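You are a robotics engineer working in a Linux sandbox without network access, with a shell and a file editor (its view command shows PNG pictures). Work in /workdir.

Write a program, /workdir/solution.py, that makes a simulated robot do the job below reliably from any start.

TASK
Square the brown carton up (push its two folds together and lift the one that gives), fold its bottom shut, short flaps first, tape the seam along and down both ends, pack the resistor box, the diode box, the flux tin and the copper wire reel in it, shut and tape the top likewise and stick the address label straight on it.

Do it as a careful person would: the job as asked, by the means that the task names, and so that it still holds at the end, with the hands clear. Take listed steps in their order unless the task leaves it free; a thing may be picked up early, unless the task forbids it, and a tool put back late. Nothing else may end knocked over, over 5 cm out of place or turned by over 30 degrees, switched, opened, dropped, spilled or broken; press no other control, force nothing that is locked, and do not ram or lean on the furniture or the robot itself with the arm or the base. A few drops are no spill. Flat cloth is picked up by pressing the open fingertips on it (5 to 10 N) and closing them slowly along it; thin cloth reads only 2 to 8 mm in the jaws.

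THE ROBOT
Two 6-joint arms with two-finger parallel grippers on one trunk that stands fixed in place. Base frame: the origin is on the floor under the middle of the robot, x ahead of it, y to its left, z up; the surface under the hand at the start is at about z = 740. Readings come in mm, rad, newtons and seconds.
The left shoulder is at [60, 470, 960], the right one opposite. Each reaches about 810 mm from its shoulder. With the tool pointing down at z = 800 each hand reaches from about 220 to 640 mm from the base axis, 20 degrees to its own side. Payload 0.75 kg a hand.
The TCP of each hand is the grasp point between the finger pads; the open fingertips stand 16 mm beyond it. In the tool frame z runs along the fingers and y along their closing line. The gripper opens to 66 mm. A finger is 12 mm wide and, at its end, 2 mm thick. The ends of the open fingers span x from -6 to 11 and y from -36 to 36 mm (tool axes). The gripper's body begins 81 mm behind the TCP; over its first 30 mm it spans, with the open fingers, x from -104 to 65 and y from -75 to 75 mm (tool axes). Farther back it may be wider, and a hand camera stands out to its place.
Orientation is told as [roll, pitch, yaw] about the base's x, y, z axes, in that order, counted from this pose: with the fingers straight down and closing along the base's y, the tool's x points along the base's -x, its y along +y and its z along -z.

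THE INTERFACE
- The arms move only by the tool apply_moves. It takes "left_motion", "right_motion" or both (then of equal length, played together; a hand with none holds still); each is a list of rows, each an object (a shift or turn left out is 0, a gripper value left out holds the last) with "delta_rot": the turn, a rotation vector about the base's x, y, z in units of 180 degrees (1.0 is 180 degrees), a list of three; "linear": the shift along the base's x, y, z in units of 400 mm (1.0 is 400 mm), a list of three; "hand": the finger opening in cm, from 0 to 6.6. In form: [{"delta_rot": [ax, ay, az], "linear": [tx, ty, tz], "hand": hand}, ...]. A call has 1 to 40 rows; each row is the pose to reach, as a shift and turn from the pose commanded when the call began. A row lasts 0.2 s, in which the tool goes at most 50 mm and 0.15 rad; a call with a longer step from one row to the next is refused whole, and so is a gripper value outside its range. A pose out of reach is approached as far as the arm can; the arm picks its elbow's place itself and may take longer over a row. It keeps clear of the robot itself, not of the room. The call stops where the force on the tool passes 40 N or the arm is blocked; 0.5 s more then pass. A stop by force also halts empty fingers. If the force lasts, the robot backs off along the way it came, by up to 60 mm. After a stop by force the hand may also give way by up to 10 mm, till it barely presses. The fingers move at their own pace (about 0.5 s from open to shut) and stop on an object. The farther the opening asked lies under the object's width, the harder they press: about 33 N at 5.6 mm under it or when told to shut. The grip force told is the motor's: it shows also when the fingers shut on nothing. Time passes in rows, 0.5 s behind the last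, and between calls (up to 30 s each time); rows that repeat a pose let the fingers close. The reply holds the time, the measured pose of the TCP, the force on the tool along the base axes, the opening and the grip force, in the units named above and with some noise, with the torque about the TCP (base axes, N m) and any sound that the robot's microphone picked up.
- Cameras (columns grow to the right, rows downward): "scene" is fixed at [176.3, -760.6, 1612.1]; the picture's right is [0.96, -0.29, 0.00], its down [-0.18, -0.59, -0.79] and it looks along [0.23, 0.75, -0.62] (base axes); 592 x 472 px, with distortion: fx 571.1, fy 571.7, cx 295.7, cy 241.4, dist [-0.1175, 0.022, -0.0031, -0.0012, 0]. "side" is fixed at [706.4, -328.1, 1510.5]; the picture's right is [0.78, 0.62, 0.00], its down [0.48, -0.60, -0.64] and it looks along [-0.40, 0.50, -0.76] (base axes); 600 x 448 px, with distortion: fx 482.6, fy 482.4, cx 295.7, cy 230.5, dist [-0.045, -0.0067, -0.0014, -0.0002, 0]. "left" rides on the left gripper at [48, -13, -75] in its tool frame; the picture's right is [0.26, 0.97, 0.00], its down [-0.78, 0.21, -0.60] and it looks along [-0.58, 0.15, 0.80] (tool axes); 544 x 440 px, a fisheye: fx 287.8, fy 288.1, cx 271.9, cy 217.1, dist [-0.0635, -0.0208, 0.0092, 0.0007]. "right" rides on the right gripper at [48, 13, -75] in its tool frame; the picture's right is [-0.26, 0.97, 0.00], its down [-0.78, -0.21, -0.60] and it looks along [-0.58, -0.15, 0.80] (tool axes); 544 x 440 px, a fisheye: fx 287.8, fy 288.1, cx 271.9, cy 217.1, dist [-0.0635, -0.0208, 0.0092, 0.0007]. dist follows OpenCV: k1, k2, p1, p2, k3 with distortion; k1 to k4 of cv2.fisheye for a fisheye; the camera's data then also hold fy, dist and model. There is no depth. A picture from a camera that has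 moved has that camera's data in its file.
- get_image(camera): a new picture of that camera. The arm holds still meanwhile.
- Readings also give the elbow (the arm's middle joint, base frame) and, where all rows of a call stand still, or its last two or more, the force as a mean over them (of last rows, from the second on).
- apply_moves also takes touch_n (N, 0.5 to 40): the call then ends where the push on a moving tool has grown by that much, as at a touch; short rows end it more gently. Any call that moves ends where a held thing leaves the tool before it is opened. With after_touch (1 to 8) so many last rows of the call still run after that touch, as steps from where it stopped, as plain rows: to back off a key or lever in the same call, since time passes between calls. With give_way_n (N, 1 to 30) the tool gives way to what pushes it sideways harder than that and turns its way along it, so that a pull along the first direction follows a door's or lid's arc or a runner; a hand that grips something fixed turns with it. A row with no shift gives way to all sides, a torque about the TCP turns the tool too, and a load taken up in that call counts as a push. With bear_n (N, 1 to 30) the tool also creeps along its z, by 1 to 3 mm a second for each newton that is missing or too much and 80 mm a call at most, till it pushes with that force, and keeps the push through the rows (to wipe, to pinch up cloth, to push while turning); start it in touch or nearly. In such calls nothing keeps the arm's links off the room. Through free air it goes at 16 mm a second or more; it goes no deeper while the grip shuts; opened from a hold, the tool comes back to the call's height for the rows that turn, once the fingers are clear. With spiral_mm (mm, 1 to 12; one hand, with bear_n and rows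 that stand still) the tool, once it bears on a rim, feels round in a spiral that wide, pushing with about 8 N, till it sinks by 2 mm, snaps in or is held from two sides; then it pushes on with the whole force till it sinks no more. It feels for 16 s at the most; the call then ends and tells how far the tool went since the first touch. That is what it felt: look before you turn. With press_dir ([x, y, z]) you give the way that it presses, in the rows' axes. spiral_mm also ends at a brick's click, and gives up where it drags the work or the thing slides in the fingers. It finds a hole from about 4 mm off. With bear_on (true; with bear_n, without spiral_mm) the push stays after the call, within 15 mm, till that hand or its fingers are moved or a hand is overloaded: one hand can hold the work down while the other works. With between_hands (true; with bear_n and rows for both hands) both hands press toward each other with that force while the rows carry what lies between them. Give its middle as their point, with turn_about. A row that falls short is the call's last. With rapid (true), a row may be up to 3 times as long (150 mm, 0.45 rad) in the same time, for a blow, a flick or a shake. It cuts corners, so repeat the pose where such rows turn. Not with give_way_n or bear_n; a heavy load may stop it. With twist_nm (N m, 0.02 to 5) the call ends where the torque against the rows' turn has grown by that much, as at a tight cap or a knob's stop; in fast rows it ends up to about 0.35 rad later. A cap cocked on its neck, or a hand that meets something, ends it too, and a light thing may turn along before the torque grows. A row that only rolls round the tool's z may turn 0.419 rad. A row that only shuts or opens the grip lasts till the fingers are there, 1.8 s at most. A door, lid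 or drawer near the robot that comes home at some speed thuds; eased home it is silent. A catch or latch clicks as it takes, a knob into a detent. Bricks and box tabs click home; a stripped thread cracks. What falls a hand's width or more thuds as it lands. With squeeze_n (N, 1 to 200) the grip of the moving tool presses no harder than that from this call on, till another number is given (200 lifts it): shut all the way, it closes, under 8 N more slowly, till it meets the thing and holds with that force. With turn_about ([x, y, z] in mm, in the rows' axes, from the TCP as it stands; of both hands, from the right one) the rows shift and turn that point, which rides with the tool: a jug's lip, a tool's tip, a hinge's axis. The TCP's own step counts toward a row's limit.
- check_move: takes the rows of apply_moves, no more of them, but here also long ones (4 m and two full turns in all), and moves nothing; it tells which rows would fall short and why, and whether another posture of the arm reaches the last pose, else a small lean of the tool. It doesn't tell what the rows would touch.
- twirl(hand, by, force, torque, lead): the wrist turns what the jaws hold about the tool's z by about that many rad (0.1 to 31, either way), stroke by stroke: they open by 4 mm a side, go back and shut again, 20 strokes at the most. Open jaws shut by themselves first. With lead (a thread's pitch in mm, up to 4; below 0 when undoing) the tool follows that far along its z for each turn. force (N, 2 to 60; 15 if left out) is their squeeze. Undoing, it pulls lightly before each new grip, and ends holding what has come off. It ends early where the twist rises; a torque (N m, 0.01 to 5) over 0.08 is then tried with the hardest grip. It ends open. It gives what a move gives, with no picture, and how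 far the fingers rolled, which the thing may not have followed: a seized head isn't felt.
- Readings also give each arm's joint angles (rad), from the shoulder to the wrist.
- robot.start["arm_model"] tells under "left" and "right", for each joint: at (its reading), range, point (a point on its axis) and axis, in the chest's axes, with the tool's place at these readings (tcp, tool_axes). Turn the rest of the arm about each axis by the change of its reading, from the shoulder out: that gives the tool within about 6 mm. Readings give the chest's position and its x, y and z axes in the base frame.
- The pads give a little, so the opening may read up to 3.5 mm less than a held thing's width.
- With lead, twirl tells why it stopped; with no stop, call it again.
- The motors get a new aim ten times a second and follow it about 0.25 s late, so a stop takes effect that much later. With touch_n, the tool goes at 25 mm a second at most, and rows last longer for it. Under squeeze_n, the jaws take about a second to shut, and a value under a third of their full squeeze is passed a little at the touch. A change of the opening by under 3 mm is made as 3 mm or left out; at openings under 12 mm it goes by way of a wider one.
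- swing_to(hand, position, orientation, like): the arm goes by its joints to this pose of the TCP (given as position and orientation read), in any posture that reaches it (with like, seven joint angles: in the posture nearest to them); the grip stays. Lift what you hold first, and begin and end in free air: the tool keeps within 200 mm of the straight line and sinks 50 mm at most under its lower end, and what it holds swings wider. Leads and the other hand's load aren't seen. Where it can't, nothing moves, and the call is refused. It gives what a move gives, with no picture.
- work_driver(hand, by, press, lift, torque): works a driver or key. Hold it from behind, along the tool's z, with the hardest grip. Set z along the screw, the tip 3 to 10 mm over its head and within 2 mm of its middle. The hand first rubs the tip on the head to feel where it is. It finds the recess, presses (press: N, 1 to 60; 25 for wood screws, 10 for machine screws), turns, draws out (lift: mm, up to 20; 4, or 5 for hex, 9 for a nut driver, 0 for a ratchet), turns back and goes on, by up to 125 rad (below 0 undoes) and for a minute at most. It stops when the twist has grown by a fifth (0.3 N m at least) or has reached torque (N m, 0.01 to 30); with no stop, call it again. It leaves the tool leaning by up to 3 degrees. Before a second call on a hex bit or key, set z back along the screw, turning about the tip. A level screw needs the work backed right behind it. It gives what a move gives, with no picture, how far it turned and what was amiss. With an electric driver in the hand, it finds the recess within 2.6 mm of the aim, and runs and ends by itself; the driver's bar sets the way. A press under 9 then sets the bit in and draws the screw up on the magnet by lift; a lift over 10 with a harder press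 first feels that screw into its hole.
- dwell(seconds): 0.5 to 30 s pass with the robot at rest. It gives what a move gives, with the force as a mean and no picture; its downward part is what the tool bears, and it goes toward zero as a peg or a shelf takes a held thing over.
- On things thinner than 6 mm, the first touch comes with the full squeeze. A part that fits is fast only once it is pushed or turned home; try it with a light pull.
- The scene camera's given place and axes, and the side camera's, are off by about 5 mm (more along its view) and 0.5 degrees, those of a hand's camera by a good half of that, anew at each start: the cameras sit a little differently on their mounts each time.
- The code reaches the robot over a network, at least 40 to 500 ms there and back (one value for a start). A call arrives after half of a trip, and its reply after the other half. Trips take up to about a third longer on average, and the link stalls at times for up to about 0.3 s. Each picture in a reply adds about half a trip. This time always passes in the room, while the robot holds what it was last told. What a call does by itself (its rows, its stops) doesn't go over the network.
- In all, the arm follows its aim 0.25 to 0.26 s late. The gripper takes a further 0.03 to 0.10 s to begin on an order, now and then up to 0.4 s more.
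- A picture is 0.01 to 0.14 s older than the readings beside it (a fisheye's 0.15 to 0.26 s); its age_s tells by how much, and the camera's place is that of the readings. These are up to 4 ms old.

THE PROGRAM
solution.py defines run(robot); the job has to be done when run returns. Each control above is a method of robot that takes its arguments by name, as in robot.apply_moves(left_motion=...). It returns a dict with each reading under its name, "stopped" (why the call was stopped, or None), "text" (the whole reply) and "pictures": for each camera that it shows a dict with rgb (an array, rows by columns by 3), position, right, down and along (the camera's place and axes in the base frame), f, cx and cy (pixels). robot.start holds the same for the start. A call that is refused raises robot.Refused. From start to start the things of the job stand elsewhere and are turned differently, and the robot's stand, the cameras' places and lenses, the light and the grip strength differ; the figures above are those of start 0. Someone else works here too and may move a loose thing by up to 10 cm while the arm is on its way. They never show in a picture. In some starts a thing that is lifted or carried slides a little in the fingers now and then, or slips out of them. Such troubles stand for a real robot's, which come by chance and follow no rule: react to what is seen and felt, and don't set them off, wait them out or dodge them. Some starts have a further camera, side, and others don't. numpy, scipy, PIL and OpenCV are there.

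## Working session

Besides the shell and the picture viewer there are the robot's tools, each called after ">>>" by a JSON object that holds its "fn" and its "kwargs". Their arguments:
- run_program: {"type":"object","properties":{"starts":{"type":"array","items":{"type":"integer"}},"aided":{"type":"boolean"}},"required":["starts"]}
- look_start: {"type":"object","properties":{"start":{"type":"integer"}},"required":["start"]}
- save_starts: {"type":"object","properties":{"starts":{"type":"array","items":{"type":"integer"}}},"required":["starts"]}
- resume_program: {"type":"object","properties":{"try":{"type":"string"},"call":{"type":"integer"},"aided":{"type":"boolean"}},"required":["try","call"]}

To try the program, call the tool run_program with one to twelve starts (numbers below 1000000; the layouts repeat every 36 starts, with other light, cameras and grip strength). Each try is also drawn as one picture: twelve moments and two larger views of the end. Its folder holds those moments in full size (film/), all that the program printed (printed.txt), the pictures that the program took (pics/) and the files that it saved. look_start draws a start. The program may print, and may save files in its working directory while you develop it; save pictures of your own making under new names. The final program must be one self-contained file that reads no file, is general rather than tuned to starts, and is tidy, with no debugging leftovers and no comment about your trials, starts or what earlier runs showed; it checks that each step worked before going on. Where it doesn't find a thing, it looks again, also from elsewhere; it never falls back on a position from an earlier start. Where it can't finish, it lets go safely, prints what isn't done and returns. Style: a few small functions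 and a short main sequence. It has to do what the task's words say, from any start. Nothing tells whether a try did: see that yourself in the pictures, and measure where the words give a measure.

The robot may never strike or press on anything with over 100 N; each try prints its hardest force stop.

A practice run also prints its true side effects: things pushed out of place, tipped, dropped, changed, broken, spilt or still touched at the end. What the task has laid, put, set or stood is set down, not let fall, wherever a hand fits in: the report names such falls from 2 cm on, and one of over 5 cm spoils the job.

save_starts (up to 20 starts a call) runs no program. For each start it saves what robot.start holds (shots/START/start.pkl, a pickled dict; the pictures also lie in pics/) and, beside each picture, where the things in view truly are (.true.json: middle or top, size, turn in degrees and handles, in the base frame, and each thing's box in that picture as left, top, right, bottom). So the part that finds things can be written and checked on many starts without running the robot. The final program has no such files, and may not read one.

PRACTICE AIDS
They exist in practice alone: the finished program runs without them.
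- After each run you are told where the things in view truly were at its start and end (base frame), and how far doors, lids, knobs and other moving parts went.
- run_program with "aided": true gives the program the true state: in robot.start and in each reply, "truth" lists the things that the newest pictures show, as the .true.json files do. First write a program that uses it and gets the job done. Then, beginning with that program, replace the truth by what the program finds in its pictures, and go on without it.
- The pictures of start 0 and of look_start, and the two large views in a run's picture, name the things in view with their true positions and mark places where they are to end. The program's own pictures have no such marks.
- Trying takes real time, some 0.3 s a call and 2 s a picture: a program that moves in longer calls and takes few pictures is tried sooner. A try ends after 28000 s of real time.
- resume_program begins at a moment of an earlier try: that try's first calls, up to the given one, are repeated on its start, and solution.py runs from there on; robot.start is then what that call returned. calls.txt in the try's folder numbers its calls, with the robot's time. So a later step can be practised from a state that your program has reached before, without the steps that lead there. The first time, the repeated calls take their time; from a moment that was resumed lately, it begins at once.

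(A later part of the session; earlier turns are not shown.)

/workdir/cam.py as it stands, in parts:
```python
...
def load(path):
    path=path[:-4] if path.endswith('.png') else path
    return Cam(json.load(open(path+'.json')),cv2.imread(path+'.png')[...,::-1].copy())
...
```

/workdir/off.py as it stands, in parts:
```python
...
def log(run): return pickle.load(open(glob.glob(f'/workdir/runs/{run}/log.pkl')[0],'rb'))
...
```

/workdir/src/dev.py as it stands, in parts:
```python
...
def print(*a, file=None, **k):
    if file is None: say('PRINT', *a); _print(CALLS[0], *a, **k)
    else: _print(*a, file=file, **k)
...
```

```bash
cd /workdir; sed -n 400,800p src/p4_steps.py; cat src/p5_main.py
```

```text
    find_carton(g)
    stand_up(g, vec(-100, -25, 77), 15, carton_at((382, 186, 866), 32, shear=85), 90)
    g.holding.add(LEFT)


@step('push the short bottom flaps in', tries=1)
def push_shorts_singly(g):
    """The open tube would shear, so one hand holds a long flap while the other pushes."""
    box = beside(find_carton(g), LEFT)
    fold(g, lambda angle, off: {RIGHT: on_flap(box, 'near', angle, off, aim(20, 50), 58, 50)}, 0, 120, 0)
    expect(g, near=60)
    clamp(g)
    unclamp(g, g.left)
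    box = beside(find_carton(g), RIGHT)
    fold(g, lambda angle, off: {LEFT: on_flap(box, 'far', angle, off, aim(-90, 20), 58, -48)}, 0, 105, 0)
    expect(g, far=55)
    find_carton(g)
    crease(g, 'far')
    unclamp(g, g.right)


def push_shorts(g, box):
    def station(angle, off):
        radius = np.interp(angle, (0, 60, 100), (62, 58, 48))
        return {LEFT: on_flap(box, 'far', angle, off, aim(0, -10), radius),
                RIGHT: on_flap(box, 'near', angle, off, aim(28, 60), radius)}

    fold(g, station, min(box.shape['near'], box.shape['far']), 108, 0)
    expect(g, near=max(56, box.shape['near']), far=max(56, box.shape['far']))


@step('fold the short flaps', tries=4)
def fold_shorts(g):
    box = find_carton(g)
    if min(box.shape['near'], box.shape['far']) < 45:
        push_shorts(g, box)
    for flap in ('far', 'near'):
        if find_carton(g).shape[flap] < 87:
            crease(g, flap)
    box = find_carton(g)
    require(min(box.shape['near'], box.shape['far']) > 85, 'they spring back')


@step('fold the long flaps')
def fold_longs(g):
    box = find_carton(g)

    def station(angle, off):
        radius = np.interp(angle, (0, 90), (62, 46))
        return {LEFT: on_flap(box, 'left', angle, off, aim(-90, 28), radius, -45),
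                RIGHT: on_flap(box, 'right', angle, off, aim(62, 62), radius, -45)}

    fold(g, station, min(box.shape['left'], box.shape['right']), 100, 60)
    expect(g, left=47, right=47)
    box = find_carton(g)
    require(min(box.shape['left'], box.shape['right']) > 38, 'they spring back')


# ---------------------------------------------------------------- moving the carton about

def on_wall(hand, box, roll, lean, inward):
    """Both fingertips on a long wall, their line rolled in it, the tool leaning up off its normal."""
    R = turn(Y, roll) @ aim(-90 * SIDE[hand], 90 - lean)
    return box.pose((0, SIDE[hand] * (79 - inward + 5.5 * sin(lean)), 0), R, vec(3.5, 0, 16))


def squeeze(g, box, force):
    g.left.push, g.right.push = -force * box.R[:, 1], force * box.R[:, 1]


def sidestep(box, y, yaw):
    """The carton moved square to its long walls till its middle is at y, and turned."""
    way = turn(Z, (box.yaw + yaw) / 2) @ Y
    return Place(box.p + way * (y - box.p[1]) / way[1], yaw, **box.shape)


def shove(g, box, goal):
    """Push the carton to the right by its left wall."""
    def pose(place, inward):
        return raised(on_wall(LEFT, place, 0, 50, inward), 10)

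    g.travel({LEFT: raised(pose(box, -35), 90)}, OPEN)
    g.left.go(pose(box, -20), exact=True)
    g.left.go(pose(box, 0), pose(goal, 0), mm=7, hold=1)
    g.left.go(pose(goal, -25), raised(pose(goal, -40), 90), mm=15)
    g.carton = goal


def steer(g, box, goal):
    """Lead the carton between both hands."""
    def station(place, inward, up=10):
        return raised({LEFT: on_wall(LEFT, place, 15, 50, inward),
                       RIGHT: on_wall(RIGHT, place, -place.yaw, 50, inward)}, up)

    g.travel(station(box, -35, 100), OPEN)
    g.go(station(box, -20), exact=True)
    squeeze(g, box, 3)
    g.go(station(box, 1), station(goal, 1), mm=6, rad=0.04, hold=1)
    squeeze(g, box, 0)
    g.go(station(goal, -25), station(goal, -45, 110), mm=15)
    g.carton = goal


def sweep(g, box, goal, wall, side):
    """Push the carton to one side by a wall at that y, reaching down from above."""
    def pose(place, back, z):
        R = aim(-90, -8 if side > 0 else 20)
        return place.pose((0, wall - side * back, z), R, vec(9 if side > 0 else -2, 0, 16))

    g.travel({LEFT: pose(box, 30, 150)}, OPEN)
    g.left.go(pose(box, 22, 70), exact=True)
    g.left.go(pose(box, 16, 28), pose(box, 0, 28), pose(goal, 0, 28), mm=9, hold=1)
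    g.left.go(pose(goal, 22, 40), pose(goal, 30, 150), mm=15)
    g.carton = goal


def nudge(g, box, way):
    """Push the carton along its length by an end wall."""
    end = -np.sign(way)

    def pose(out, z):
        return box.pose((end * (114 + out), 0, z), aim(90 + 90 * end, 15), vec(-2, 0, 16))

    g.travel({LEFT: pose(35, 140)}, OPEN)
    g.left.go(pose(20, 60), exact=True)
    g.left.go(pose(14, 15), pose(0, 15), pose(-abs(way), 15), mm=8, hold=1)
    g.left.go(pose(25 - abs(way), 30), pose(40 - abs(way), 140), mm=15)
    g.carton = box.shifted(way)


@step('set the carton straight', tries=4)
def line_up(g):
    box = find_carton(g)
    if box.p[1] > 215:
        shove(g, box, sidestep(box, 195, box.yaw))
        box = find_carton(g)
    ahead = sidestep(box, 186, 35).p[0] - 378
    if abs(ahead) > 11:
        nudge(g, box, -ahead * cos((box.yaw + 35) / 2))
        box = find_carton(g)
    if abs(box.p[1] - 186) > 10 or abs(box.yaw - 35) > 4:
        steer(g, box, sidestep(box, 186, 35))
        box = find_carton(g)
    require(abs(box.p[1] - 186) < 14 and abs(box.yaw - 35) < 6, 'it does not follow')


@step('tip the carton over')
def tip_over(g):
    """Pinch the carton by its long walls and roll it onto an end wall, its open top to the robot."""
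    box = find_carton(g)
    if abs(box.yaw) > 6:
        steer(g, box, sidestep(box, 200, 0))
    box = find_carton(g).shifted(-20, 0, 14)
    keys = np.array([(*box.p, box.yaw, 0), (*box.p + 20 * Z, box.yaw, 0), (410, 200, 962, 0, 10),
                     (410, 200, 962, 0, 75), (410, 200, 910, 0, 90), (410, 200, 872, 0, 90)])

    def station(key, inward, up=0):
        return {hand: on_wall(hand, Place(key[:3] + up * Z, key[3]), key[4], 5 - key[4] / 18, inward)
                for hand in HANDS}

    g.travel(station(keys[0], -30))
    g.go(station(keys[0], -12), width={LEFT: OPEN, RIGHT: 0}, hold=2, exact=True)
    squeeze(g, box, 8)
    g.go(station(keys[0], 3), mm=4, hold=2)
    g.go(*[station(a + (b - a) * t, 3) for a, b in zip(keys, keys[1:]) for t in (1 / 3, 2 / 3, 1)],
         mm=8, rad=0.06, hold=1)
    squeeze(g, box, 0)
    g.carton = carton_at((396, 200, 854), 0, lie='on end', closed=True)
    g.go(station(keys[-1], -15), mm=4)
    g.go(station(keys[-1], -60, 160))
    find_carton(g)


@step('stand the carton on its bottom')
def stand_on_bottom(g):
    find_carton(g)
    stand_up(g, vec(-96, 0, 112), 10, carton_at((385, 182, 792.5), 32, closed=True), 0)
    unclamp(g, g.left)
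    find_carton(g)


# ---------------------------------------------------------------- packing

@step('open the long flaps wide')
def splay(g):
    box = find_carton(g)

    def station(angle, off):
        return {LEFT: on_flap(box, 'left', angle, -off, aim(0, -10), 56),
                RIGHT: on_flap(box, 'right', angle, -off, aim(5, 45), 56)}

    start = max(box.shape['left'], box.shape['right'])
    g.travel(raised(station(start, 28), 70), 0)
    g.go(raised(station(start, 28), 35), exact=True)
    g.go(station(start, 25), *[station(angle, 3) for angle in np.linspace(start, -100, 11)], mm=6, hold=10)
    g.go(station(-70, 8), station(-50, 8), raised(station(-40, 20), 70), mm=10)
    expect(g, left=-50, right=-50)
    box = find_carton(g)
    require(max(box.shape['left'], box.shape['right']) < -40, 'they spring back')


@step('move the open carton')
def haul(g, y, yaw):
    box = find_carton(g)
    side = np.sign(y - box.p[1])
    sweep(g, box, sidestep(box, y, yaw), 75 * side, side)
    require(abs(find_carton(g).p[1] - y) < 15, 'it does not follow')


# Each good's corner of the carton: toward its far end and toward its left wall.
SLOTS = dict(zip(GOODS, ((-1, -1), (1, -1), (-1, 1), (1, 1))))


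@step('pack the {}')
def pack(g, name):
    length, width, height = GOODS[name]
    end, side = SLOTS[name]
    box = find_carton(g)
    draw_out(g, name)
    pick(g, g.left, name)
    tip = 34 * end, side * (76 - length / 2 + (length - width) / 3), 748 + height - 14 - box.p[2]
    set_down(g.left, box.pose(tip, turn(Y, -10 * end) @ aim(90 * side - 12 * (side > 0), 20)), 190)
    del g.known[name]
    expect(g)


def pack_all(g):
    splay(g)
    haul(g, 285, 5)
    for name in GOODS:
        find_good(g, name)
    while g.known:
        pack(g, max(g.known, key=lambda name: min(best_grasp(LEFT, g.known[name], obstacles(g, name))[0], 2)))
    haul(g, 184, 30)


# ---------------------------------------------------------------- taping

def hold_down(g, box):
    """Press both long flaps shut with the right hand's open fingertips."""
    pose = box.pose((-20, 0, 55), aim(25, 45), vec(7, 0, 16))
    g.travel({RIGHT: raised(pose, 80)}, 65)
    g.right.go(raised(pose, 55), exact=True)
    g.right.go(raised(pose, 2), mm=8)
    g.right.go(raised(pose, -3), push=(0, 0, -14), hold=3)
    g.holding.add(RIGHT)
    expect(g, left=90, right=90)


def take_gun(g):
    """Grip the handle, raise the gun on its nose and let it swing in the jaws till it hangs down."""
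    gun, arm = find_gun(g), g.left
    g.gun_home = g.gun_home or gun
    g.travel({LEFT: gun.pose((-88, -39, 160), aim(0, 0))}, 45)
    arm.go(gun.pose((-88, -19, 21), aim(0, 0)), exact=True)
    arm.go(gun.pose((-88, -19, -8), aim(0, 0)), mm=10, exact=True)
    arm.grip(0)
    require(17 < arm.width() < 27, 'the handle is not in the fingers')
    arm.weight = 3
    arm.go(*[gun.pose(vec(138, -19, -29) + turn(Y, angle) @ (-226, 0, 37), aim(0, np.interp(angle, (10, 50), (0, 20))),
                      np.zeros(3)) for angle in (10, 20, 30, 40, 50, 60, 68)], mm=15)
    arm.weight, g.grip = 4.5, hanging(88)
    arm.go((vec(480, 500, 1100), aim(-15, 20)), (vec(440, 400, 1190), aim(-55, 35)), mm=20)
    tilt = 56
    for _ in range(4):
        arm.go((vec(440, 400, 1200), aim(-55, tilt)), mm=20, hold=2)
        arm.go((vec(470, 380, 1190), aim(-63, tilt - 24)), mm=20, exact=True)
        angle = find_gun_in_hand(g)[0]
        if angle > 117:
            return
        tilt += min(122 - angle, 12)
    raise Setback('the tape gun does not swing round')


def put_gun_back(g):
    """Set the gun on its nose and lay it down where it was first taken from."""
    arm, home = g.left, g.gun_home
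    if g.grip is None or arm.width() < 15:
        g.grip = None
        return
    angle, roller = g.grip
    reach = gun_axes(angle).T @ (roller - TIP)

    def pose(slope, up=0):
        tip = vec(160, -51, up - 29) + turn(Y, slope) @ (vec(-11, 0, 29) - reach)
        return home.pose(np.maximum(tip, (-200, -200, -20)), aim(0, (angle - 78) * (slope / 78) ** 1.5))

    arm.shift(z=max(1, 1000 - arm.tip(roller)[2]), push=(0, 0, 0))
    arm.go((vec(440, 400, 1190), aim(-45, angle - 87)), pose(78, 100), pose(78, 25), mm=20, exact=True)
    arm.weight = 1
    arm.go(*[pose(slope) for slope in (78, 65, 50, 35, 20, 10, 0)], mm=8, hold=1)
    arm.weight, g.grip = 0, None
    arm.grip(45)
    arm.shift(0, -10, 150)


def roll_tape(g, box):
    """One pass: up the far wall, along the seam and down the near wall, then cut."""
    arm, top = g.left, box.shifted(z=55)

    def pose(x, z, lean, y=0):
        """The roller's place from the middle of the top, and the gun's lean."""
        angle, roller = g.grip
        return top.pose((x, y, z), turn(Y, lean) @ np.array([-Z, X, -Y]).T @ gun_axes(angle).T, roller)

    def roll(*points, **options):
        g.sounds = ''
        arm.go(*[pose(*point) for point in points], **options)
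        return g.sounds.count('rip')

    arm.lever = g.grip[1]
    roll((145, 20, 17, 100), (140, -35, 17, 45), (135, -45, 17), mm=20, exact=True)
    find_gun_in_hand(g)
    laid = roll((85, -45, 17), mm=5, hold=2)
    laid += roll((85, 0, 17), (85, 20, 17), (80, 22, 17), (68, 16, 17), mm=3.5, hold=1)
    laid += roll((68, 11, 15), push=(0, 0, -9), mm=4, hold=3)
    laid += roll((35, 11, 10), mm=5, hold=1)
    require(laid >= 4, 'the tape does not catch')
    side = top.pose((-20, -60, 0), aim(55, 48))
    g.right.shift(z=25, push=(0, 0, 0))
    g.right.go(raised(side, 25), width=20, exact=True)
    g.right.go(raised(side, 2), mm=6)
    g.right.go(raised(side, -3), push=(0, 0, -16), hold=3)
    roll((-40, 11, -5), (-112, 11, -18), mm=5, hold=1)
    roll((-122, 16, -30), (-138, 8, -56), push=(0, 0, 0), mm=5, hold=1)
    roll((-138, -3, -56), exact=True)
    find_gun_in_hand(g)
    roll((-100, -3, -56), mm=4, hold=2)
    roll((-100, -48, -56), mm=4, hold=2)
    roll((-105, -48, -38), mm=4, rad=0.04, hold=2)
    roll((-150, -45, -38), mm=5, hold=1)
    roll((-165, 45, -35), mm=8, hold=1)
    arm.lever = TIP


@step('tape the seam')
def tape(g):
    line_up(g)
    hold_down(g, g.carton)
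    box = find_carton(g)
    take_gun(g)
    roll_tape(g, box)
    g.right.shift(0, -30, 60, push=(0, 0, 0))
    g.holding.clear()
    g.right.travel(REST[RIGHT])
    put_gun_back(g)
    expect(g)
    require(not len(untaped(g)), 'the tape does not cover the seam and both ends')


def shut(g):
    fold_shorts(g)
    fold_longs(g)
    tape(g)


# ---------------------------------------------------------------- the label

def label_pose(label, x=0, y=0, z=0):
    """The right hand's flat pinch on the free end of a label."""
    return label.pose((x - 42, y - 15, z), turn(Y, 20) @ aim(50, 90, -90))


def take_label(g):
    g.survey = None
    label, arm = find_label(g), g.right
    g.travel({})
    arm.swing(label_pose(label, -45, -45, 120), -1)
    arm.go(label_pose(label, -35, -40, 15), width=24, exact=True)
    arm.go(label_pose(label, -20, -24, 3), mm=6, exact=True)
    arm.go(label_pose(label), mm=5, exact=True)
    arm.grip(0)
    arm.go(*[label_pose(label, x, 0, z) for x, z in ((-5, 8), (-12, 25), (-25, 50), (-40, 90), (-40, 130))], mm=6)
    g.holding.add(RIGHT)


def lay_label(g, spot):
    def finger(x, z):
        return spot.pose((x, 0, z), aim(-80, 10))

    g.right.go(label_pose(spot, 12, 0, 100), label_pose(spot, 12, 0, 70), exact=True)
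    g.right.go(*[label_pose(spot, x, 0, z) for x, z in ((12, 55), (8, 40), (4, 25), (1, 12), (0, 8))], mm=4, hold=1)
    g.left.travel(finger(25, 100), 40)
    g.left.go(finger(25, 25), exact=True)
    g.left.go(finger(25, -2), push=(0, 0, -8), mm=5, hold=3)
    g.right.grip(12)
    g.right.go(label_pose(spot, -25, -30, 8), mm=4)
    g.right.go(label_pose(spot, -60, -90, 60), label_pose(spot, -60, -120, 140))
    g.holding.clear()
    g.left.go(finger(25, 15), finger(-35, 15), push=(0, 0, 0))
    g.left.go(finger(-35, -2), push=(0, 0, -8), mm=5, hold=3)
    g.left.go(finger(-35, 100), push=(0, 0, 0))
    g.right.swing(REST[RIGHT], 1)


@step('stick the label on')
def stick_label(g):
    box = find_carton(g)
    take_label(g)
    lay_label(g, box.shifted(0, -32, 54))


# ---------------------------------------------------------------- the job

JOB = (calibrate, clear_table, square_up, stand_on_top, push_shorts_singly, shut, tip_over, stand_on_bottom,
       pack_all, shut, stick_label)


def run(robot):
    g = Rig(robot)
    try:
        for arm in g.arms.values():
            arm.anchor()
        for stage in JOB:
            stage(g)
        g.travel({})
    except (Setback, Unfinished) as what:
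        withdraw(g)
        print(f'Not done: {what}, and all that comes after it.')
```

```bash
cd /workdir; cat src/dev.py; cat off.py t12.py t13.py d.sh ed.py; ls runs | tail -50
```

```text
# ================================================================ DEV HARNESS
import pickle, base64, zlib, sys, time
LOG, STATES, CALLS = [], {}, [0]
I = lambda v: ','.join('%d' % round(x) for x in v)
def say(*a):
    with open('dev.txt', 'a') as f: print('%d' % CALLS[0], *a, file=f)
def whence():
    f = sys._getframe(); o = []
    while f:
        n = f.f_code.co_name
        if n in STEPNAMES and n not in o: o.append(n)
        f = f.f_back
    return '/'.join(o[::-1])
_call = Rig.call
def call(self, name, **a):
    CALLS[0] += 1
    _call(self, name, **a)
    t = self.last['text']
    if name != 'get_image' and name != 'dwell':
        extra = ' '.join(l for l in t.split('\n') if 'heard' in l or 'out of reach' in l)
        say('   .', whence(), 't%d' % self.last['t'], *['%s %s e%s F%s w%.0f' % (h[0], I(a_.tip()), I(a_.error()[:3]), I(a_.read('ft_force')), a_.width())
            for h, a_ in self.arms.items() if h + '_motion' in a or a.get('hand') == h], self.last['stopped'] or '', extra)
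Rig.call = call
_photograph = photograph
def photograph(arm):
    v = _photograph(arm); v.truth = {t['name']: t for t in arm.rig.last.get('truth', [])}
    v.record = dict(hand=v.hand, q=v.q, picture=arm.rig.last['pictures'][arm.hand], offsets=arm.offsets, mount=arm.mount, call=CALLS[0], width=arm.width(),
                    other={h: (a.joints() + a.offsets, a.width()) for h, a in arm.rig.arms.items()})
    if 'calibrate' in whence(): LOG.append(dict(kind='cal', views=[v.record]))
    return v
def truths(g, views, enough):
    T = {}
    for v in views: T.update(v.truth)
    for c in ('side', 'scene'):
        if enough(T) or not AIDED[0]: break
        if c in CAMS: g.call('get_image', camera=c); T.update({t['name']: t for t in g.last['truth']})
    return T
def plain(x):
    if isinstance(x, Place): return ('Place', x.p, x.yaw, x.shape)
    if isinstance(x, dict): return {k: plain(v) for k, v in x.items()}
    return x
def rich(x):
    if isinstance(x, tuple) and len(x) == 4 and isinstance(x[0], str): return Place(x[1], x[2], **x[3])
    if isinstance(x, dict): return {k: rich(v) for k, v in x.items()}
    return x
def show(x):
    if x is None: return 'None'
    if isinstance(x, Place): return '%s y%.0f ' % (I(x.p), x.yaw) + ' '.join(k[0] + (v if isinstance(v, str) else '%d' % v) for k, v in x.shape.items() if k != 'size')
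    if isinstance(x, tuple): return 'a%.0f %s' % (x[0], I(x[1]))
    return str(x)
WALLS = ('front', 'back', 'left', 'right')
def wall_centres(T):
    ax = [-vec(*T[k]['axis']) for k in ('brown carton left wall', 'brown carton right wall', 'brown carton back wall') if k in T]
    if not ax: return None, {}
    a = ax[0] / norm(ax[0]); C = {}
    for w in WALLS:
        t = T.get('brown carton' if w == 'front' else f'brown carton {w} wall')
        if t: C[w] = vec(*t['centre']); continue
        for end, s in (('top', 1), ('bottom', -1)):
            t = T.get(f'brown carton {w} {end} flap')
            if t: C[w] = vec(*t['pivot']) - s * a * (51 if w in ('front', 'back') else 47)
    return a, C
def true_carton(g, views):
    def enough(T):
        a, C = wall_centres(T)
        return len(C) == 4 and (sum('top flap' in k for k in T) == 4 or sum('bottom flap' in k for k in T) == 4)
    T = truths(g, views, enough); a, C = wall_centres(T)
    if len(C) < 3: return None, T
    for w, o, p, q in (('front', 'back', 'left', 'right'), ('back', 'front', 'left', 'right'), ('left', 'right', 'front', 'back'), ('right', 'left', 'front', 'back')):
        if w not in C: C[w] = C[p] + C[q] - C[o]
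    c = sum(C.values()) / 4; u = C['left'] - C['right']; u /= norm(u)
    lie = 'standing' if abs(a[2]) > .7 else 'on end' if abs(u[2]) > .7 else 'lying'
    d = u if lie == 'standing' else a; yaw = np.degrees(np.arctan2(d[1], d[0])); ref = 25 if lie == 'standing' else 0
    yaw = (yaw - ref + 90) % 180 - 90 + ref; F = turn(Z, yaw) @ LIES[lie]; up = 'top' if a @ F[:, 2] > 0 else 'bottom'; low = 'bottom' if up == 'top' else 'top'
    loc = {w: (C[w] - c) @ F for w in WALLS}; names = {}
    names['near'], names['far'] = sorted(('left', 'right'), key=lambda w: loc[w][0]); names['right'], names['left'] = sorted(('front', 'back'), key=lambda w: loc[w][1])
    w = loc[names['left']] - loc[names['right']]; th = next(180 - T[k]['now'] if 'back' in k else T[k]['now'] for k in ('brown carton right wall', 'brown carton left wall', 'brown carton back wall') if k in T)
    shear = th if (w[0] > 0) == (th < 90) else 180 - th
    prior = g.carton.shape if g.carton else {}
    flaps = {k: T.get(f'brown carton {w} {up} flap', {'now': prior.get(k, 0)})['now'] for k, w in names.items()}
    tilt = np.degrees(np.arccos(min(1, abs((a if lie == 'standing' else u if lie == 'on end' else np.cross(a, u))[2]))))
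    return carton_at(c, yaw, lie=lie, shear=shear, closed=up == 'top', **flaps, tilt=tilt), T
def true_good(g, name, views):
    T = truths(g, views, lambda T: name in T); t = T.get(name)
    return t and Place(t['centre'], t['yaw'], size=GOODS[name]), T
def true_label(g, views):
    T = truths(g, views, lambda T: 'address label' in T); t = T.get('address label')
    return t and Place(t['centre'], t['yaw'] + 90), T
def true_gun(g, views):
    T = truths(g, views, lambda T: 'red tape gun' in T); t = T.get('red tape gun')
    return Place(t['centre'], t['yaw']) if t else g.gun, T
def true_grip(g, view):
    T = truths(g, [view], lambda T: 'red tape gun' in T); t = T.get('red tape gun'); p, R = g.left.pose()
    if not t: return None, T
    c, h = (vec(*t['centre']) - p) @ R, (vec(*t['handles'][0]) - p) @ R; d = c - h
    a = np.degrees(np.arctan2(d[2], -d[0])); b = np.degrees(np.arcsin(d[1] / norm(d)) - np.arctan2(17, 93))
    return (a, c + gun_axes(a) @ turn(Z, b) @ (142.5, -51.5, 0)), T
def wrap(kind):
    real, true = globals().get('fit_' + kind), globals()['true_' + kind]
    def fit(g, *a):
        views = a[-1] if isinstance(a[-1], list) else [a[-1]]; prior = plain(dict(carton=g.carton, known=g.known, gun=g.gun, grip=g.grip, label=g.label))
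        t0 = time.process_time(); got = real(g, *a) if kind in REAL else None; dt = time.process_time() - t0
        t, T = true(g, *a) if AIDED[0] else (None, {})
        LOG.append(dict(kind=kind, args=a[:-1], views=[v.record for v in views], prior=prior, true=plain(t), T=T, got=plain(got), where=whence(), call=CALLS[0]))
        say(whence(), kind, *a[:-1], 'TRUE', show(t), *(['GOT', show(got), '%.1fs' % dt] if kind in REAL else []))
        return got if kind in REAL else t
    globals()['fit_' + kind] = fit
for kind in ('carton', 'good', 'label', 'gun', 'grip'): wrap(kind)
_print = print
def print(*a, file=None, **k):
    if file is None: say('PRINT', *a); _print(CALLS[0], *a, **k)
    else: _print(*a, file=file, **k)
AIDED, CAMS, FAILS = [True], ['scene'], []
def state(g):
    return dict(g={k: plain(getattr(g, k)) for k in vars(g) if k not in ('robot', 'last', 'arms', 'left', 'right', 'seen', 'survey', 'taken')}, cams=CAMS,
                arms={h: {k: v for k, v in vars(a).items() if k != 'rig'} for h, a in g.arms.items()}, call=CALLS[0])
_roll_tape = roll_tape
def roll_tape(g, box):
    n = CALLS[0]; _roll_tape(g, box); print('rips', [l.count('rip') for l in open('dev.txt') if ' . ' in l and 'roll_tape' in l and int(l.split()[0]) > n and 'rip' in l])
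_tape_seen = tape_seen
def tape_seen(box, views):
    r = _tape_seen(box, views); LOG.append(dict(kind='tape', views=[v.record for v in views], true=plain(box), where=whence(), call=CALLS[0])); return r
_untaped = untaped
def untaped(g):
    r = _untaped(g); print('bare', r); return r if 'tape' in REAL else []
def run(robot):
    g = Rig(robot); AIDED[0] = 'truth' in robot.start; first = 0
    try:
        if RESUME:
            S = pickle.loads(zlib.decompress(base64.b64decode(RESUME))); first = S['stage']; CALLS[0] = S['call']; CAMS[:] = S['cams']
            vars(g).update(rich(S['g']))
            for h, d in S['arms'].items(): vars(g.arms[h]).update(d)
        else:
            CAMS[:] = list(robot.start['pictures'])
            for arm in g.arms.values(): arm.anchor()
        for k, stage in enumerate(STAGES):
            if k < first: continue
            STATES[k] = dict(state(g), stage=k); STATES[k] = pickle.loads(pickle.dumps(STATES[k])); say('STAGE', k, stage, 't%d' % g.last['t'])
            if k == STOP: break
            eval(stage)
        else: g.travel({}); print('DONE t%d' % g.last['t'])
    except (Setback, Unfinished) as what:
        print('Not done:', what, 'stage', k)
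        if not QUIT: withdraw(g)
    finally:
        pickle.dump(STATES, open('states.pkl', 'wb')); pickle.dump(LOG, open('log.pkl', 'wb'))
SHUT = ['fold_shorts(g)', 'fold_longs(g)', 'tape(g)']
STAGES = (['calibrate(g)', 'clear_table(g)', 'square_up(g)', 'stand_on_top(g)', 'push_shorts_singly(g)'] + SHUT + ['tip_over(g)', 'stand_on_bottom(g)', 'pack_all(g)'] + SHUT + ['stick_label(g)'])
_withdraw = withdraw
def withdraw(g):
    FAILS.append(1)
    if len(FAILS) == QUIT: raise Unfinished('QUIT')
    _withdraw(g)
# offline helpers: from off import *
import sys,pickle,glob,time,numpy as np
np.set_printoptions(precision=1,suppress=True,linewidth=170)
for f in ('p1_core','p2_camera','p3_find','p3b_fit'): exec(compile(open(f'/workdir/src/{f}.py').read(),f,'exec'))
def log(run): return pickle.load(open(glob.glob(f'/workdir/runs/{run}/log.pkl')[0],'rb'))
def view(r):
    v=View(r['hand'],r['q'],r['picture']).correct(r['offsets'],r['mount']); v.rec=r; return v
def rich(x):
    if isinstance(x,tuple) and len(x)==4 and isinstance(x[0],str): return Place(x[1],x[2],**x[3])
    if isinstance(x,dict): return {k:rich(v) for k,v in x.items()}
    return x
def mont(ims,cols,name='a',scale=1):
    ims=[cv2.resize(np.ascontiguousarray(i),None,fx=scale,fy=scale,interpolation=cv2.INTER_AREA if scale<1 else cv2.INTER_CUBIC) if scale!=1 else i for i in ims]
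    while len(ims)%cols: ims.append(0*ims[0])
    cv2.imwrite(f'/workdir/v/{name}.png',np.vstack([np.hstack(ims[i:i+cols]) for i in range(0,len(ims),cols)])[...,::-1])
def line(im,v,a,b,col=(0,255,0),s=1):
    P=v.pixels(np.linspace(a,b,12)); cv2.polylines(im,[np.int32(((P+.5)*s-.5)*16)],False,col,1,cv2.LINE_AA,4)
def ortho(v,G,z,hx,hy,s=1):
    u,w=np.meshgrid(np.arange(-hx,hx,1/s)+.5/s,np.arange(hy,-hy,-1/s)-.5/s)
    return sample(v.rgb,v.pixels(G.p+np.stack([u,w,0*u+z],-1)@G.R.T)).copy()
from off import *
L=log('088_start1')
for i,e in enumerate(L):
    if e['kind'] in('cal','good'): continue
    t=rich(e['true']); pr=rich(e['prior'])
    def sh(x):
        if x is None: return 'None'
        if isinstance(x,tuple): return 'a%.0f %s'%(x[0],x[1])
        return '%s y%.0f '%(x.p.round().astype(int),x.yaw)+' '.join(k[0]+(v[:2] if isinstance(v,str) else '%d'%v) for k,v in x.shape.items() if k not in('size','closed','tilt'))
    print(i,e['where'].replace('/find_carton',''),''.join(v['hand'][0] for v in e['views']),sh(t),'| prior',sh(pr['carton']) if e['kind']=='carton' else '')
from off import *
L=log(sys.argv[1]); ims=[]
for i in map(int,sys.argv[2].split(',')):
    for r in L[i]['views']:
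        im=r['picture']['rgb'].copy(); cv2.putText(im,str(i),(5,25),0,0.8,(0,255,0),2); ims.append(im)
mont(ims,int(sys.argv[3]),scale=float(sys.argv[4]))
#!/bin/bash
# d.sh RUN START FROM TO [grep -v pattern]
awk -v a=$3 -v b=$4 '$1>=a && $1<=b' /workdir/runs/$1_start$2/dev.txt | sed -E 's/ +\. / /; s/(clear_table|square_up|pack_all|stand_on_top|stand_on_bottom)\///; s/ +$//' | cut -c1-170
# from ed import *; f('p4_steps'); sub(a,b); between(a,b,new); save()
S={}
def f(name): save(); S['p']=f'/workdir/src/{name}.py'; S['s']=open(S['p']).read()
def sub(a,b,n=1):
    c=S['s'].count(a); assert c>=1,('missing',a); assert n==0 or c==n,('count',c,a)
    S['s']=S['s'].replace(a,b)
def between(a,b,new):
    s=S['s']; i=s.index(a); j=s.index(b,i) if b else len(s); S['s']=s[:i]+new+s[j:]
def save():
    if S: open(S['p'],'w').write(S['s'])
070_start13
071_start13
072_start13
073_start13
074_start13
075_start13
076_start13
077_start13
078_start13
079_start13
080_start13
081_start13
082_start13
083_start13
084_start1
084_start13
084_start15
084_start24
084_start25
084_start6
085_start11
085_start13
085_start24
085_start25
085_start4
085_start6
086_start11
086_start13
086_start24
086_start25
086_start4
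086_start6
087_start11
087_start24
087_start25
087_start6
088_start0
088_start1
088_start17
088_start25
088_start31
088_start4
089_start0
089_start17
089_start21
089_start23
089_start25
089_start28
089_start31
089_start4
```

```bash
cd /workdir; cat > t18.py <<'E'
from off import *
import collections,os
for d in sorted(glob.glob('runs/08[4-9]*')):
    if not os.path.exists(d+'/log.pkl'): continue
    L=pickle.load(open(d+'/log.pkl','rb')); c=collections.Counter(e['kind'] for e in L); print(d[5:],dict(c), 'other' in L[-1]['views'][0])
E
python3 t18.py; python3 t12.py; free -g; df -h /workdir | tail -1; python3 -c "import numba" 
```

```text
085_start11 {'cal': 20, 'gun': 1, 'carton': 1, 'label': 1, 'good': 7} True
085_start13 {'cal': 20, 'gun': 1, 'carton': 2, 'label': 1, 'good': 4} True
085_start24 {'cal': 20, 'gun': 1, 'carton': 10, 'label': 1, 'good': 7} True
085_start25 {'cal': 20, 'gun': 1, 'carton': 5, 'label': 1, 'good': 10} True
085_start4 {'cal': 20, 'gun': 1, 'carton': 5, 'label': 1, 'good': 7} True
085_start6 {'cal': 20, 'gun': 1, 'carton': 1, 'label': 1, 'good': 6} True
086_start11 {'cal': 20, 'gun': 10, 'carton': 15, 'label': 1, 'good': 14} True
086_start13 {'cal': 20, 'gun': 10, 'carton': 16, 'label': 1, 'good': 4} True
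086_start24 {'cal': 20, 'gun': 5, 'carton': 15, 'label': 1, 'good': 10, 'grip': 2} True
086_start25 {'cal': 20, 'gun': 1, 'carton': 10, 'label': 1, 'good': 10} True
086_start4 {'cal': 20, 'gun': 4, 'carton': 16, 'label': 1, 'good': 7} True
086_start6 {'cal': 20, 'gun': 10, 'carton': 16, 'label': 1, 'good': 7} True
087_start11 {'cal': 20, 'gun': 6, 'grip': 7} True
087_start24 {'cal': 20, 'gun': 3, 'grip': 5} True
087_start25 {'cal': 20, 'gun': 6, 'grip': 6} True
087_start6 {'cal': 20, 'gun': 6, 'grip': 9} True
088_start0 {'cal': 20, 'gun': 1, 'carton': 7, 'label': 1, 'good': 21} True
088_start1 {'cal': 20, 'gun': 3, 'carton': 29, 'label': 2, 'good': 11, 'grip': 6} True
088_start17 {'cal': 20, 'gun': 1, 'carton': 1, 'label': 1, 'good': 13} True
088_start25 {'cal': 20, 'gun': 1, 'carton': 7, 'label': 1, 'good': 10} True
088_start31 {'cal': 20, 'gun': 1, 'carton': 7, 'label': 1, 'good': 15} True
088_start4 {'cal': 20, 'gun': 1, 'carton': 7, 'label': 1, 'good': 7} True
089_start0 {'cal': 20, 'gun': 4, 'carton': 14, 'label': 1, 'good': 21, 'grip': 12} True
089_start17 {'cal': 20, 'gun': 1, 'carton': 18, 'label': 1, 'good': 10} True
089_start21 {'cal': 20, 'gun': 4, 'carton': 17, 'label': 1, 'good': 11, 'grip': 11} True
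089_start23 {'cal': 20, 'gun': 1, 'carton': 4, 'label': 1, 'good': 10} True
089_start25 {'cal': 20, 'gun': 5, 'carton': 34, 'label': 1, 'good': 18, 'grip': 4, 'tape': 1} True
089_start28 {'cal': 20, 'gun': 4, 'carton': 16, 'label': 1, 'good': 11, 'grip': 12} True
089_start31 {'cal': 20, 'gun': 2, 'carton': 21, 'label': 1, 'good': 22, 'grip': 4, 'tape': 2} True
089_start4 {'cal': 20, 'gun': 4, 'carton': 17, 'label': 1, 'good': 7} True
20 clear_table/find_gun l [498 543 769] y-2  | prior 
21 clear_table lr [423 260 746] y2 lly s2 n0 f0 r0 l0 | prior None
22 clear_table/find_label lr [575 -29 815] y-2  | prior 
30 square_up/lay_ready lr [374 259 746] y-2 lly s2 n0 f0 r0 l0 | prior [368 263 745] y0 lly s2 n0 f0 r0 l0
31 square_up/lay_ready lr [376 266 746] y-3 lly s2 n0 f0 r0 l0 | prior [374 259 746] y-2 lly s2 n0 f0 r0 l0
32 square_up lr [379 215 818] y-9 lly s85 n0 f0 r0 l0 | prior [377 216 820] y-3 lly s83 n0 f0 r0 l0
33 push_shorts_singly r [369 180 866] y33 lst s80 n0 f0 r0 l0 | prior [382 186 866] y32 lst s85 n0 f0 r0 l0
34 push_shorts_singly l [378 186 866] y33 lst s88 n64 f0 r0 l0 | prior [369 180 866] y33 lst s80 n60 f0 r0 l0
35 push_shorts_singly l [376 187 866] y33 lst s88 n64 f55 r0 l0 | prior [378 186 866] y33 lst s88 n64 f55 r0 l0
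36 fold_shorts lr [378 188 866] y32 lst s87 n64 f97 r0 l0 | prior [376 187 866] y33 lst s88 n64 f94 r0 l0
37 fold_shorts lr [371 188 866] y34 lst s87 n100 f97 r0 l0 | prior [378 188 866] y32 lst s87 n94 f97 r0 l0
38 fold_longs lr [364 191 866] y32 lst s87 n100 f97 r48 l49 | prior [371 188 866] y34 lst s87 n100 f97 r47 l47
39 tape l [367 186 866] y33 lst s87 n100 f97 r90 l90 | prior [364 191 866] y32 lst s87 n100 f97 r90 l90
40 tape/take_gun/find_gun l [498 543 769] y-2  | prior 
41 tape/take_gun/find_gun_in_hand l a119 [121.  -39.7 219.2] | prior 
42 tape/roll_tape/find_gun_in_hand l a119 [122.  -37.7 220. ] | prior 
43 tape/roll_tape/find_gun_in_hand l a119 [117.5 -39.6 219.6] | prior 
44 tape lr [384 196 866] y30 lst s87 n99 f97 r90 l90 | prior [367 186 866] y33 lst s87 n100 f97 r90 l90
45 tip_over lr [404 201 866] y1 lst s87 n99 f97 r90 l90 | prior [383 200 866] y0 lst s87 n99 f97 r90 l90
46 tip_over lr [390 200 854] y1 lon s87 n0 f0 r0 l0 | prior [396 200 854] y0 lon s90 n0 f0 r0 l0
47 stand_on_bottom lr [381 184 792] y30 lst s92 n0 f1 r0 l0 | prior [385 182 792] y32 lst s90 n0 f0 r0 l0
48 pack_all/splay lr [378 186 792] y31 lst s92 n0 f1 r-52 l-51 | prior [381 184 792] y30 lst s92 n0 f1 r-50 l-50
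49 pack_all/haul lr [342 286 792] y5 lst s92 n0 f1 r-52 l-51 | prior [346 285 792] y5 lst s92 n0 f1 r-52 l-51
51 pack_all/pack lr [342 286 792] y5 lst s92 n0 f1 r-52 l-51 | prior [342 286 792] y5 lst s92 n0 f1 r-52 l-51
53 pack_all/pack lr [342 286 792] y5 lst s92 n0 f1 r-51 l-51 | prior [342 286 792] y5 lst s92 n0 f1 r-52 l-51
55 pack_all/pack lr [342 286 792] y5 lst s92 n0 f1 r-51 l-51 | prior [342 286 792] y5 lst s92 n0 f1 r-51 l-51
57 pack_all/haul lr [343 291 792] y6 lst s92 n0 f1 r-51 l-51 | prior [342 286 792] y5 lst s92 n0 f1 r-51 l-51
58 pack_all/haul lr [376 187 792] y30 lst s92 n0 f1 r-51 l-51 | prior [378 184 792] y30 lst s92 n0 f1 r-51 l-51
59 fold_shorts lr [375 186 792] y30 lst s92 n57 f54 r-51 l-51 | prior [376 187 792] y30 lst s92 n56 f56 r-51 l-51
60 fold_shorts lr [370 186 792] y29 lst s92 n57 f98 r-51 l-51 | prior [375 186 792] y30 lst s92 n57 f94 r-51 l-51
61 fold_shorts lr [366 184 792] y28 lst s92 n100 f98 r-51 l-51 | prior [370 186 792] y29 lst s92 n94 f98 r-51 l-51
62 fold_longs lr [366 189 792] y27 lst s92 n100 f98 r45 l47 | prior [366 184 792] y28 lst s92 n100 f98 r47 l47
63 tape/line_up lr [369 191 792] y34 lst s92 n100 f98 r45 l47 | prior [367 186 792] y35 lst s92 n100 f98 r45 l47
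64 tape l [369 191 792] y34 lst s92 n100 f98 r90 l90 | prior [369 191 792] y34 lst s92 n100 f98 r90 l90
65 tape/take_gun/find_gun l [498 544 769] y-2  | prior 
66 tape/take_gun/find_gun_in_hand l a118 [117.6 -39.7 223.3] | prior 
67 tape/roll_tape/find_gun_in_hand l a117 [118.2 -39.9 224.6] | prior 
68 tape/roll_tape/find_gun_in_hand l a117 [114.8 -40.9 223.5] | prior 
69 tape lr [384 200 792] y31 lst s92 n99 f98 r90 l90 | prior [369 191 792] y34 lst s92 n100 f98 r90 l90
70 stick_label/take_label/find_label lr [575 -29 815] y-2  | prior 
               total        used        free      shared  buff/cache   available
Mem:               3           0           2           0           1           3
Swap:              0           0           0
/dev/vda        252G  4.5G   77G   6% /Traceback (most recent call last):
  File "<string>", line 1, in <module>
    import numba
ModuleNotFoundError: No module named 'numba'
```

```bash
cd /workdir; python3 t13.py 088_start1 21,32,33,34,36,37,38,39 4 0.85; cp v/a.png v/b.png; python3 t13.py 088_start1 44,46,47,48,49,60,62,64 4 0.85
```

```text
(no output)
```

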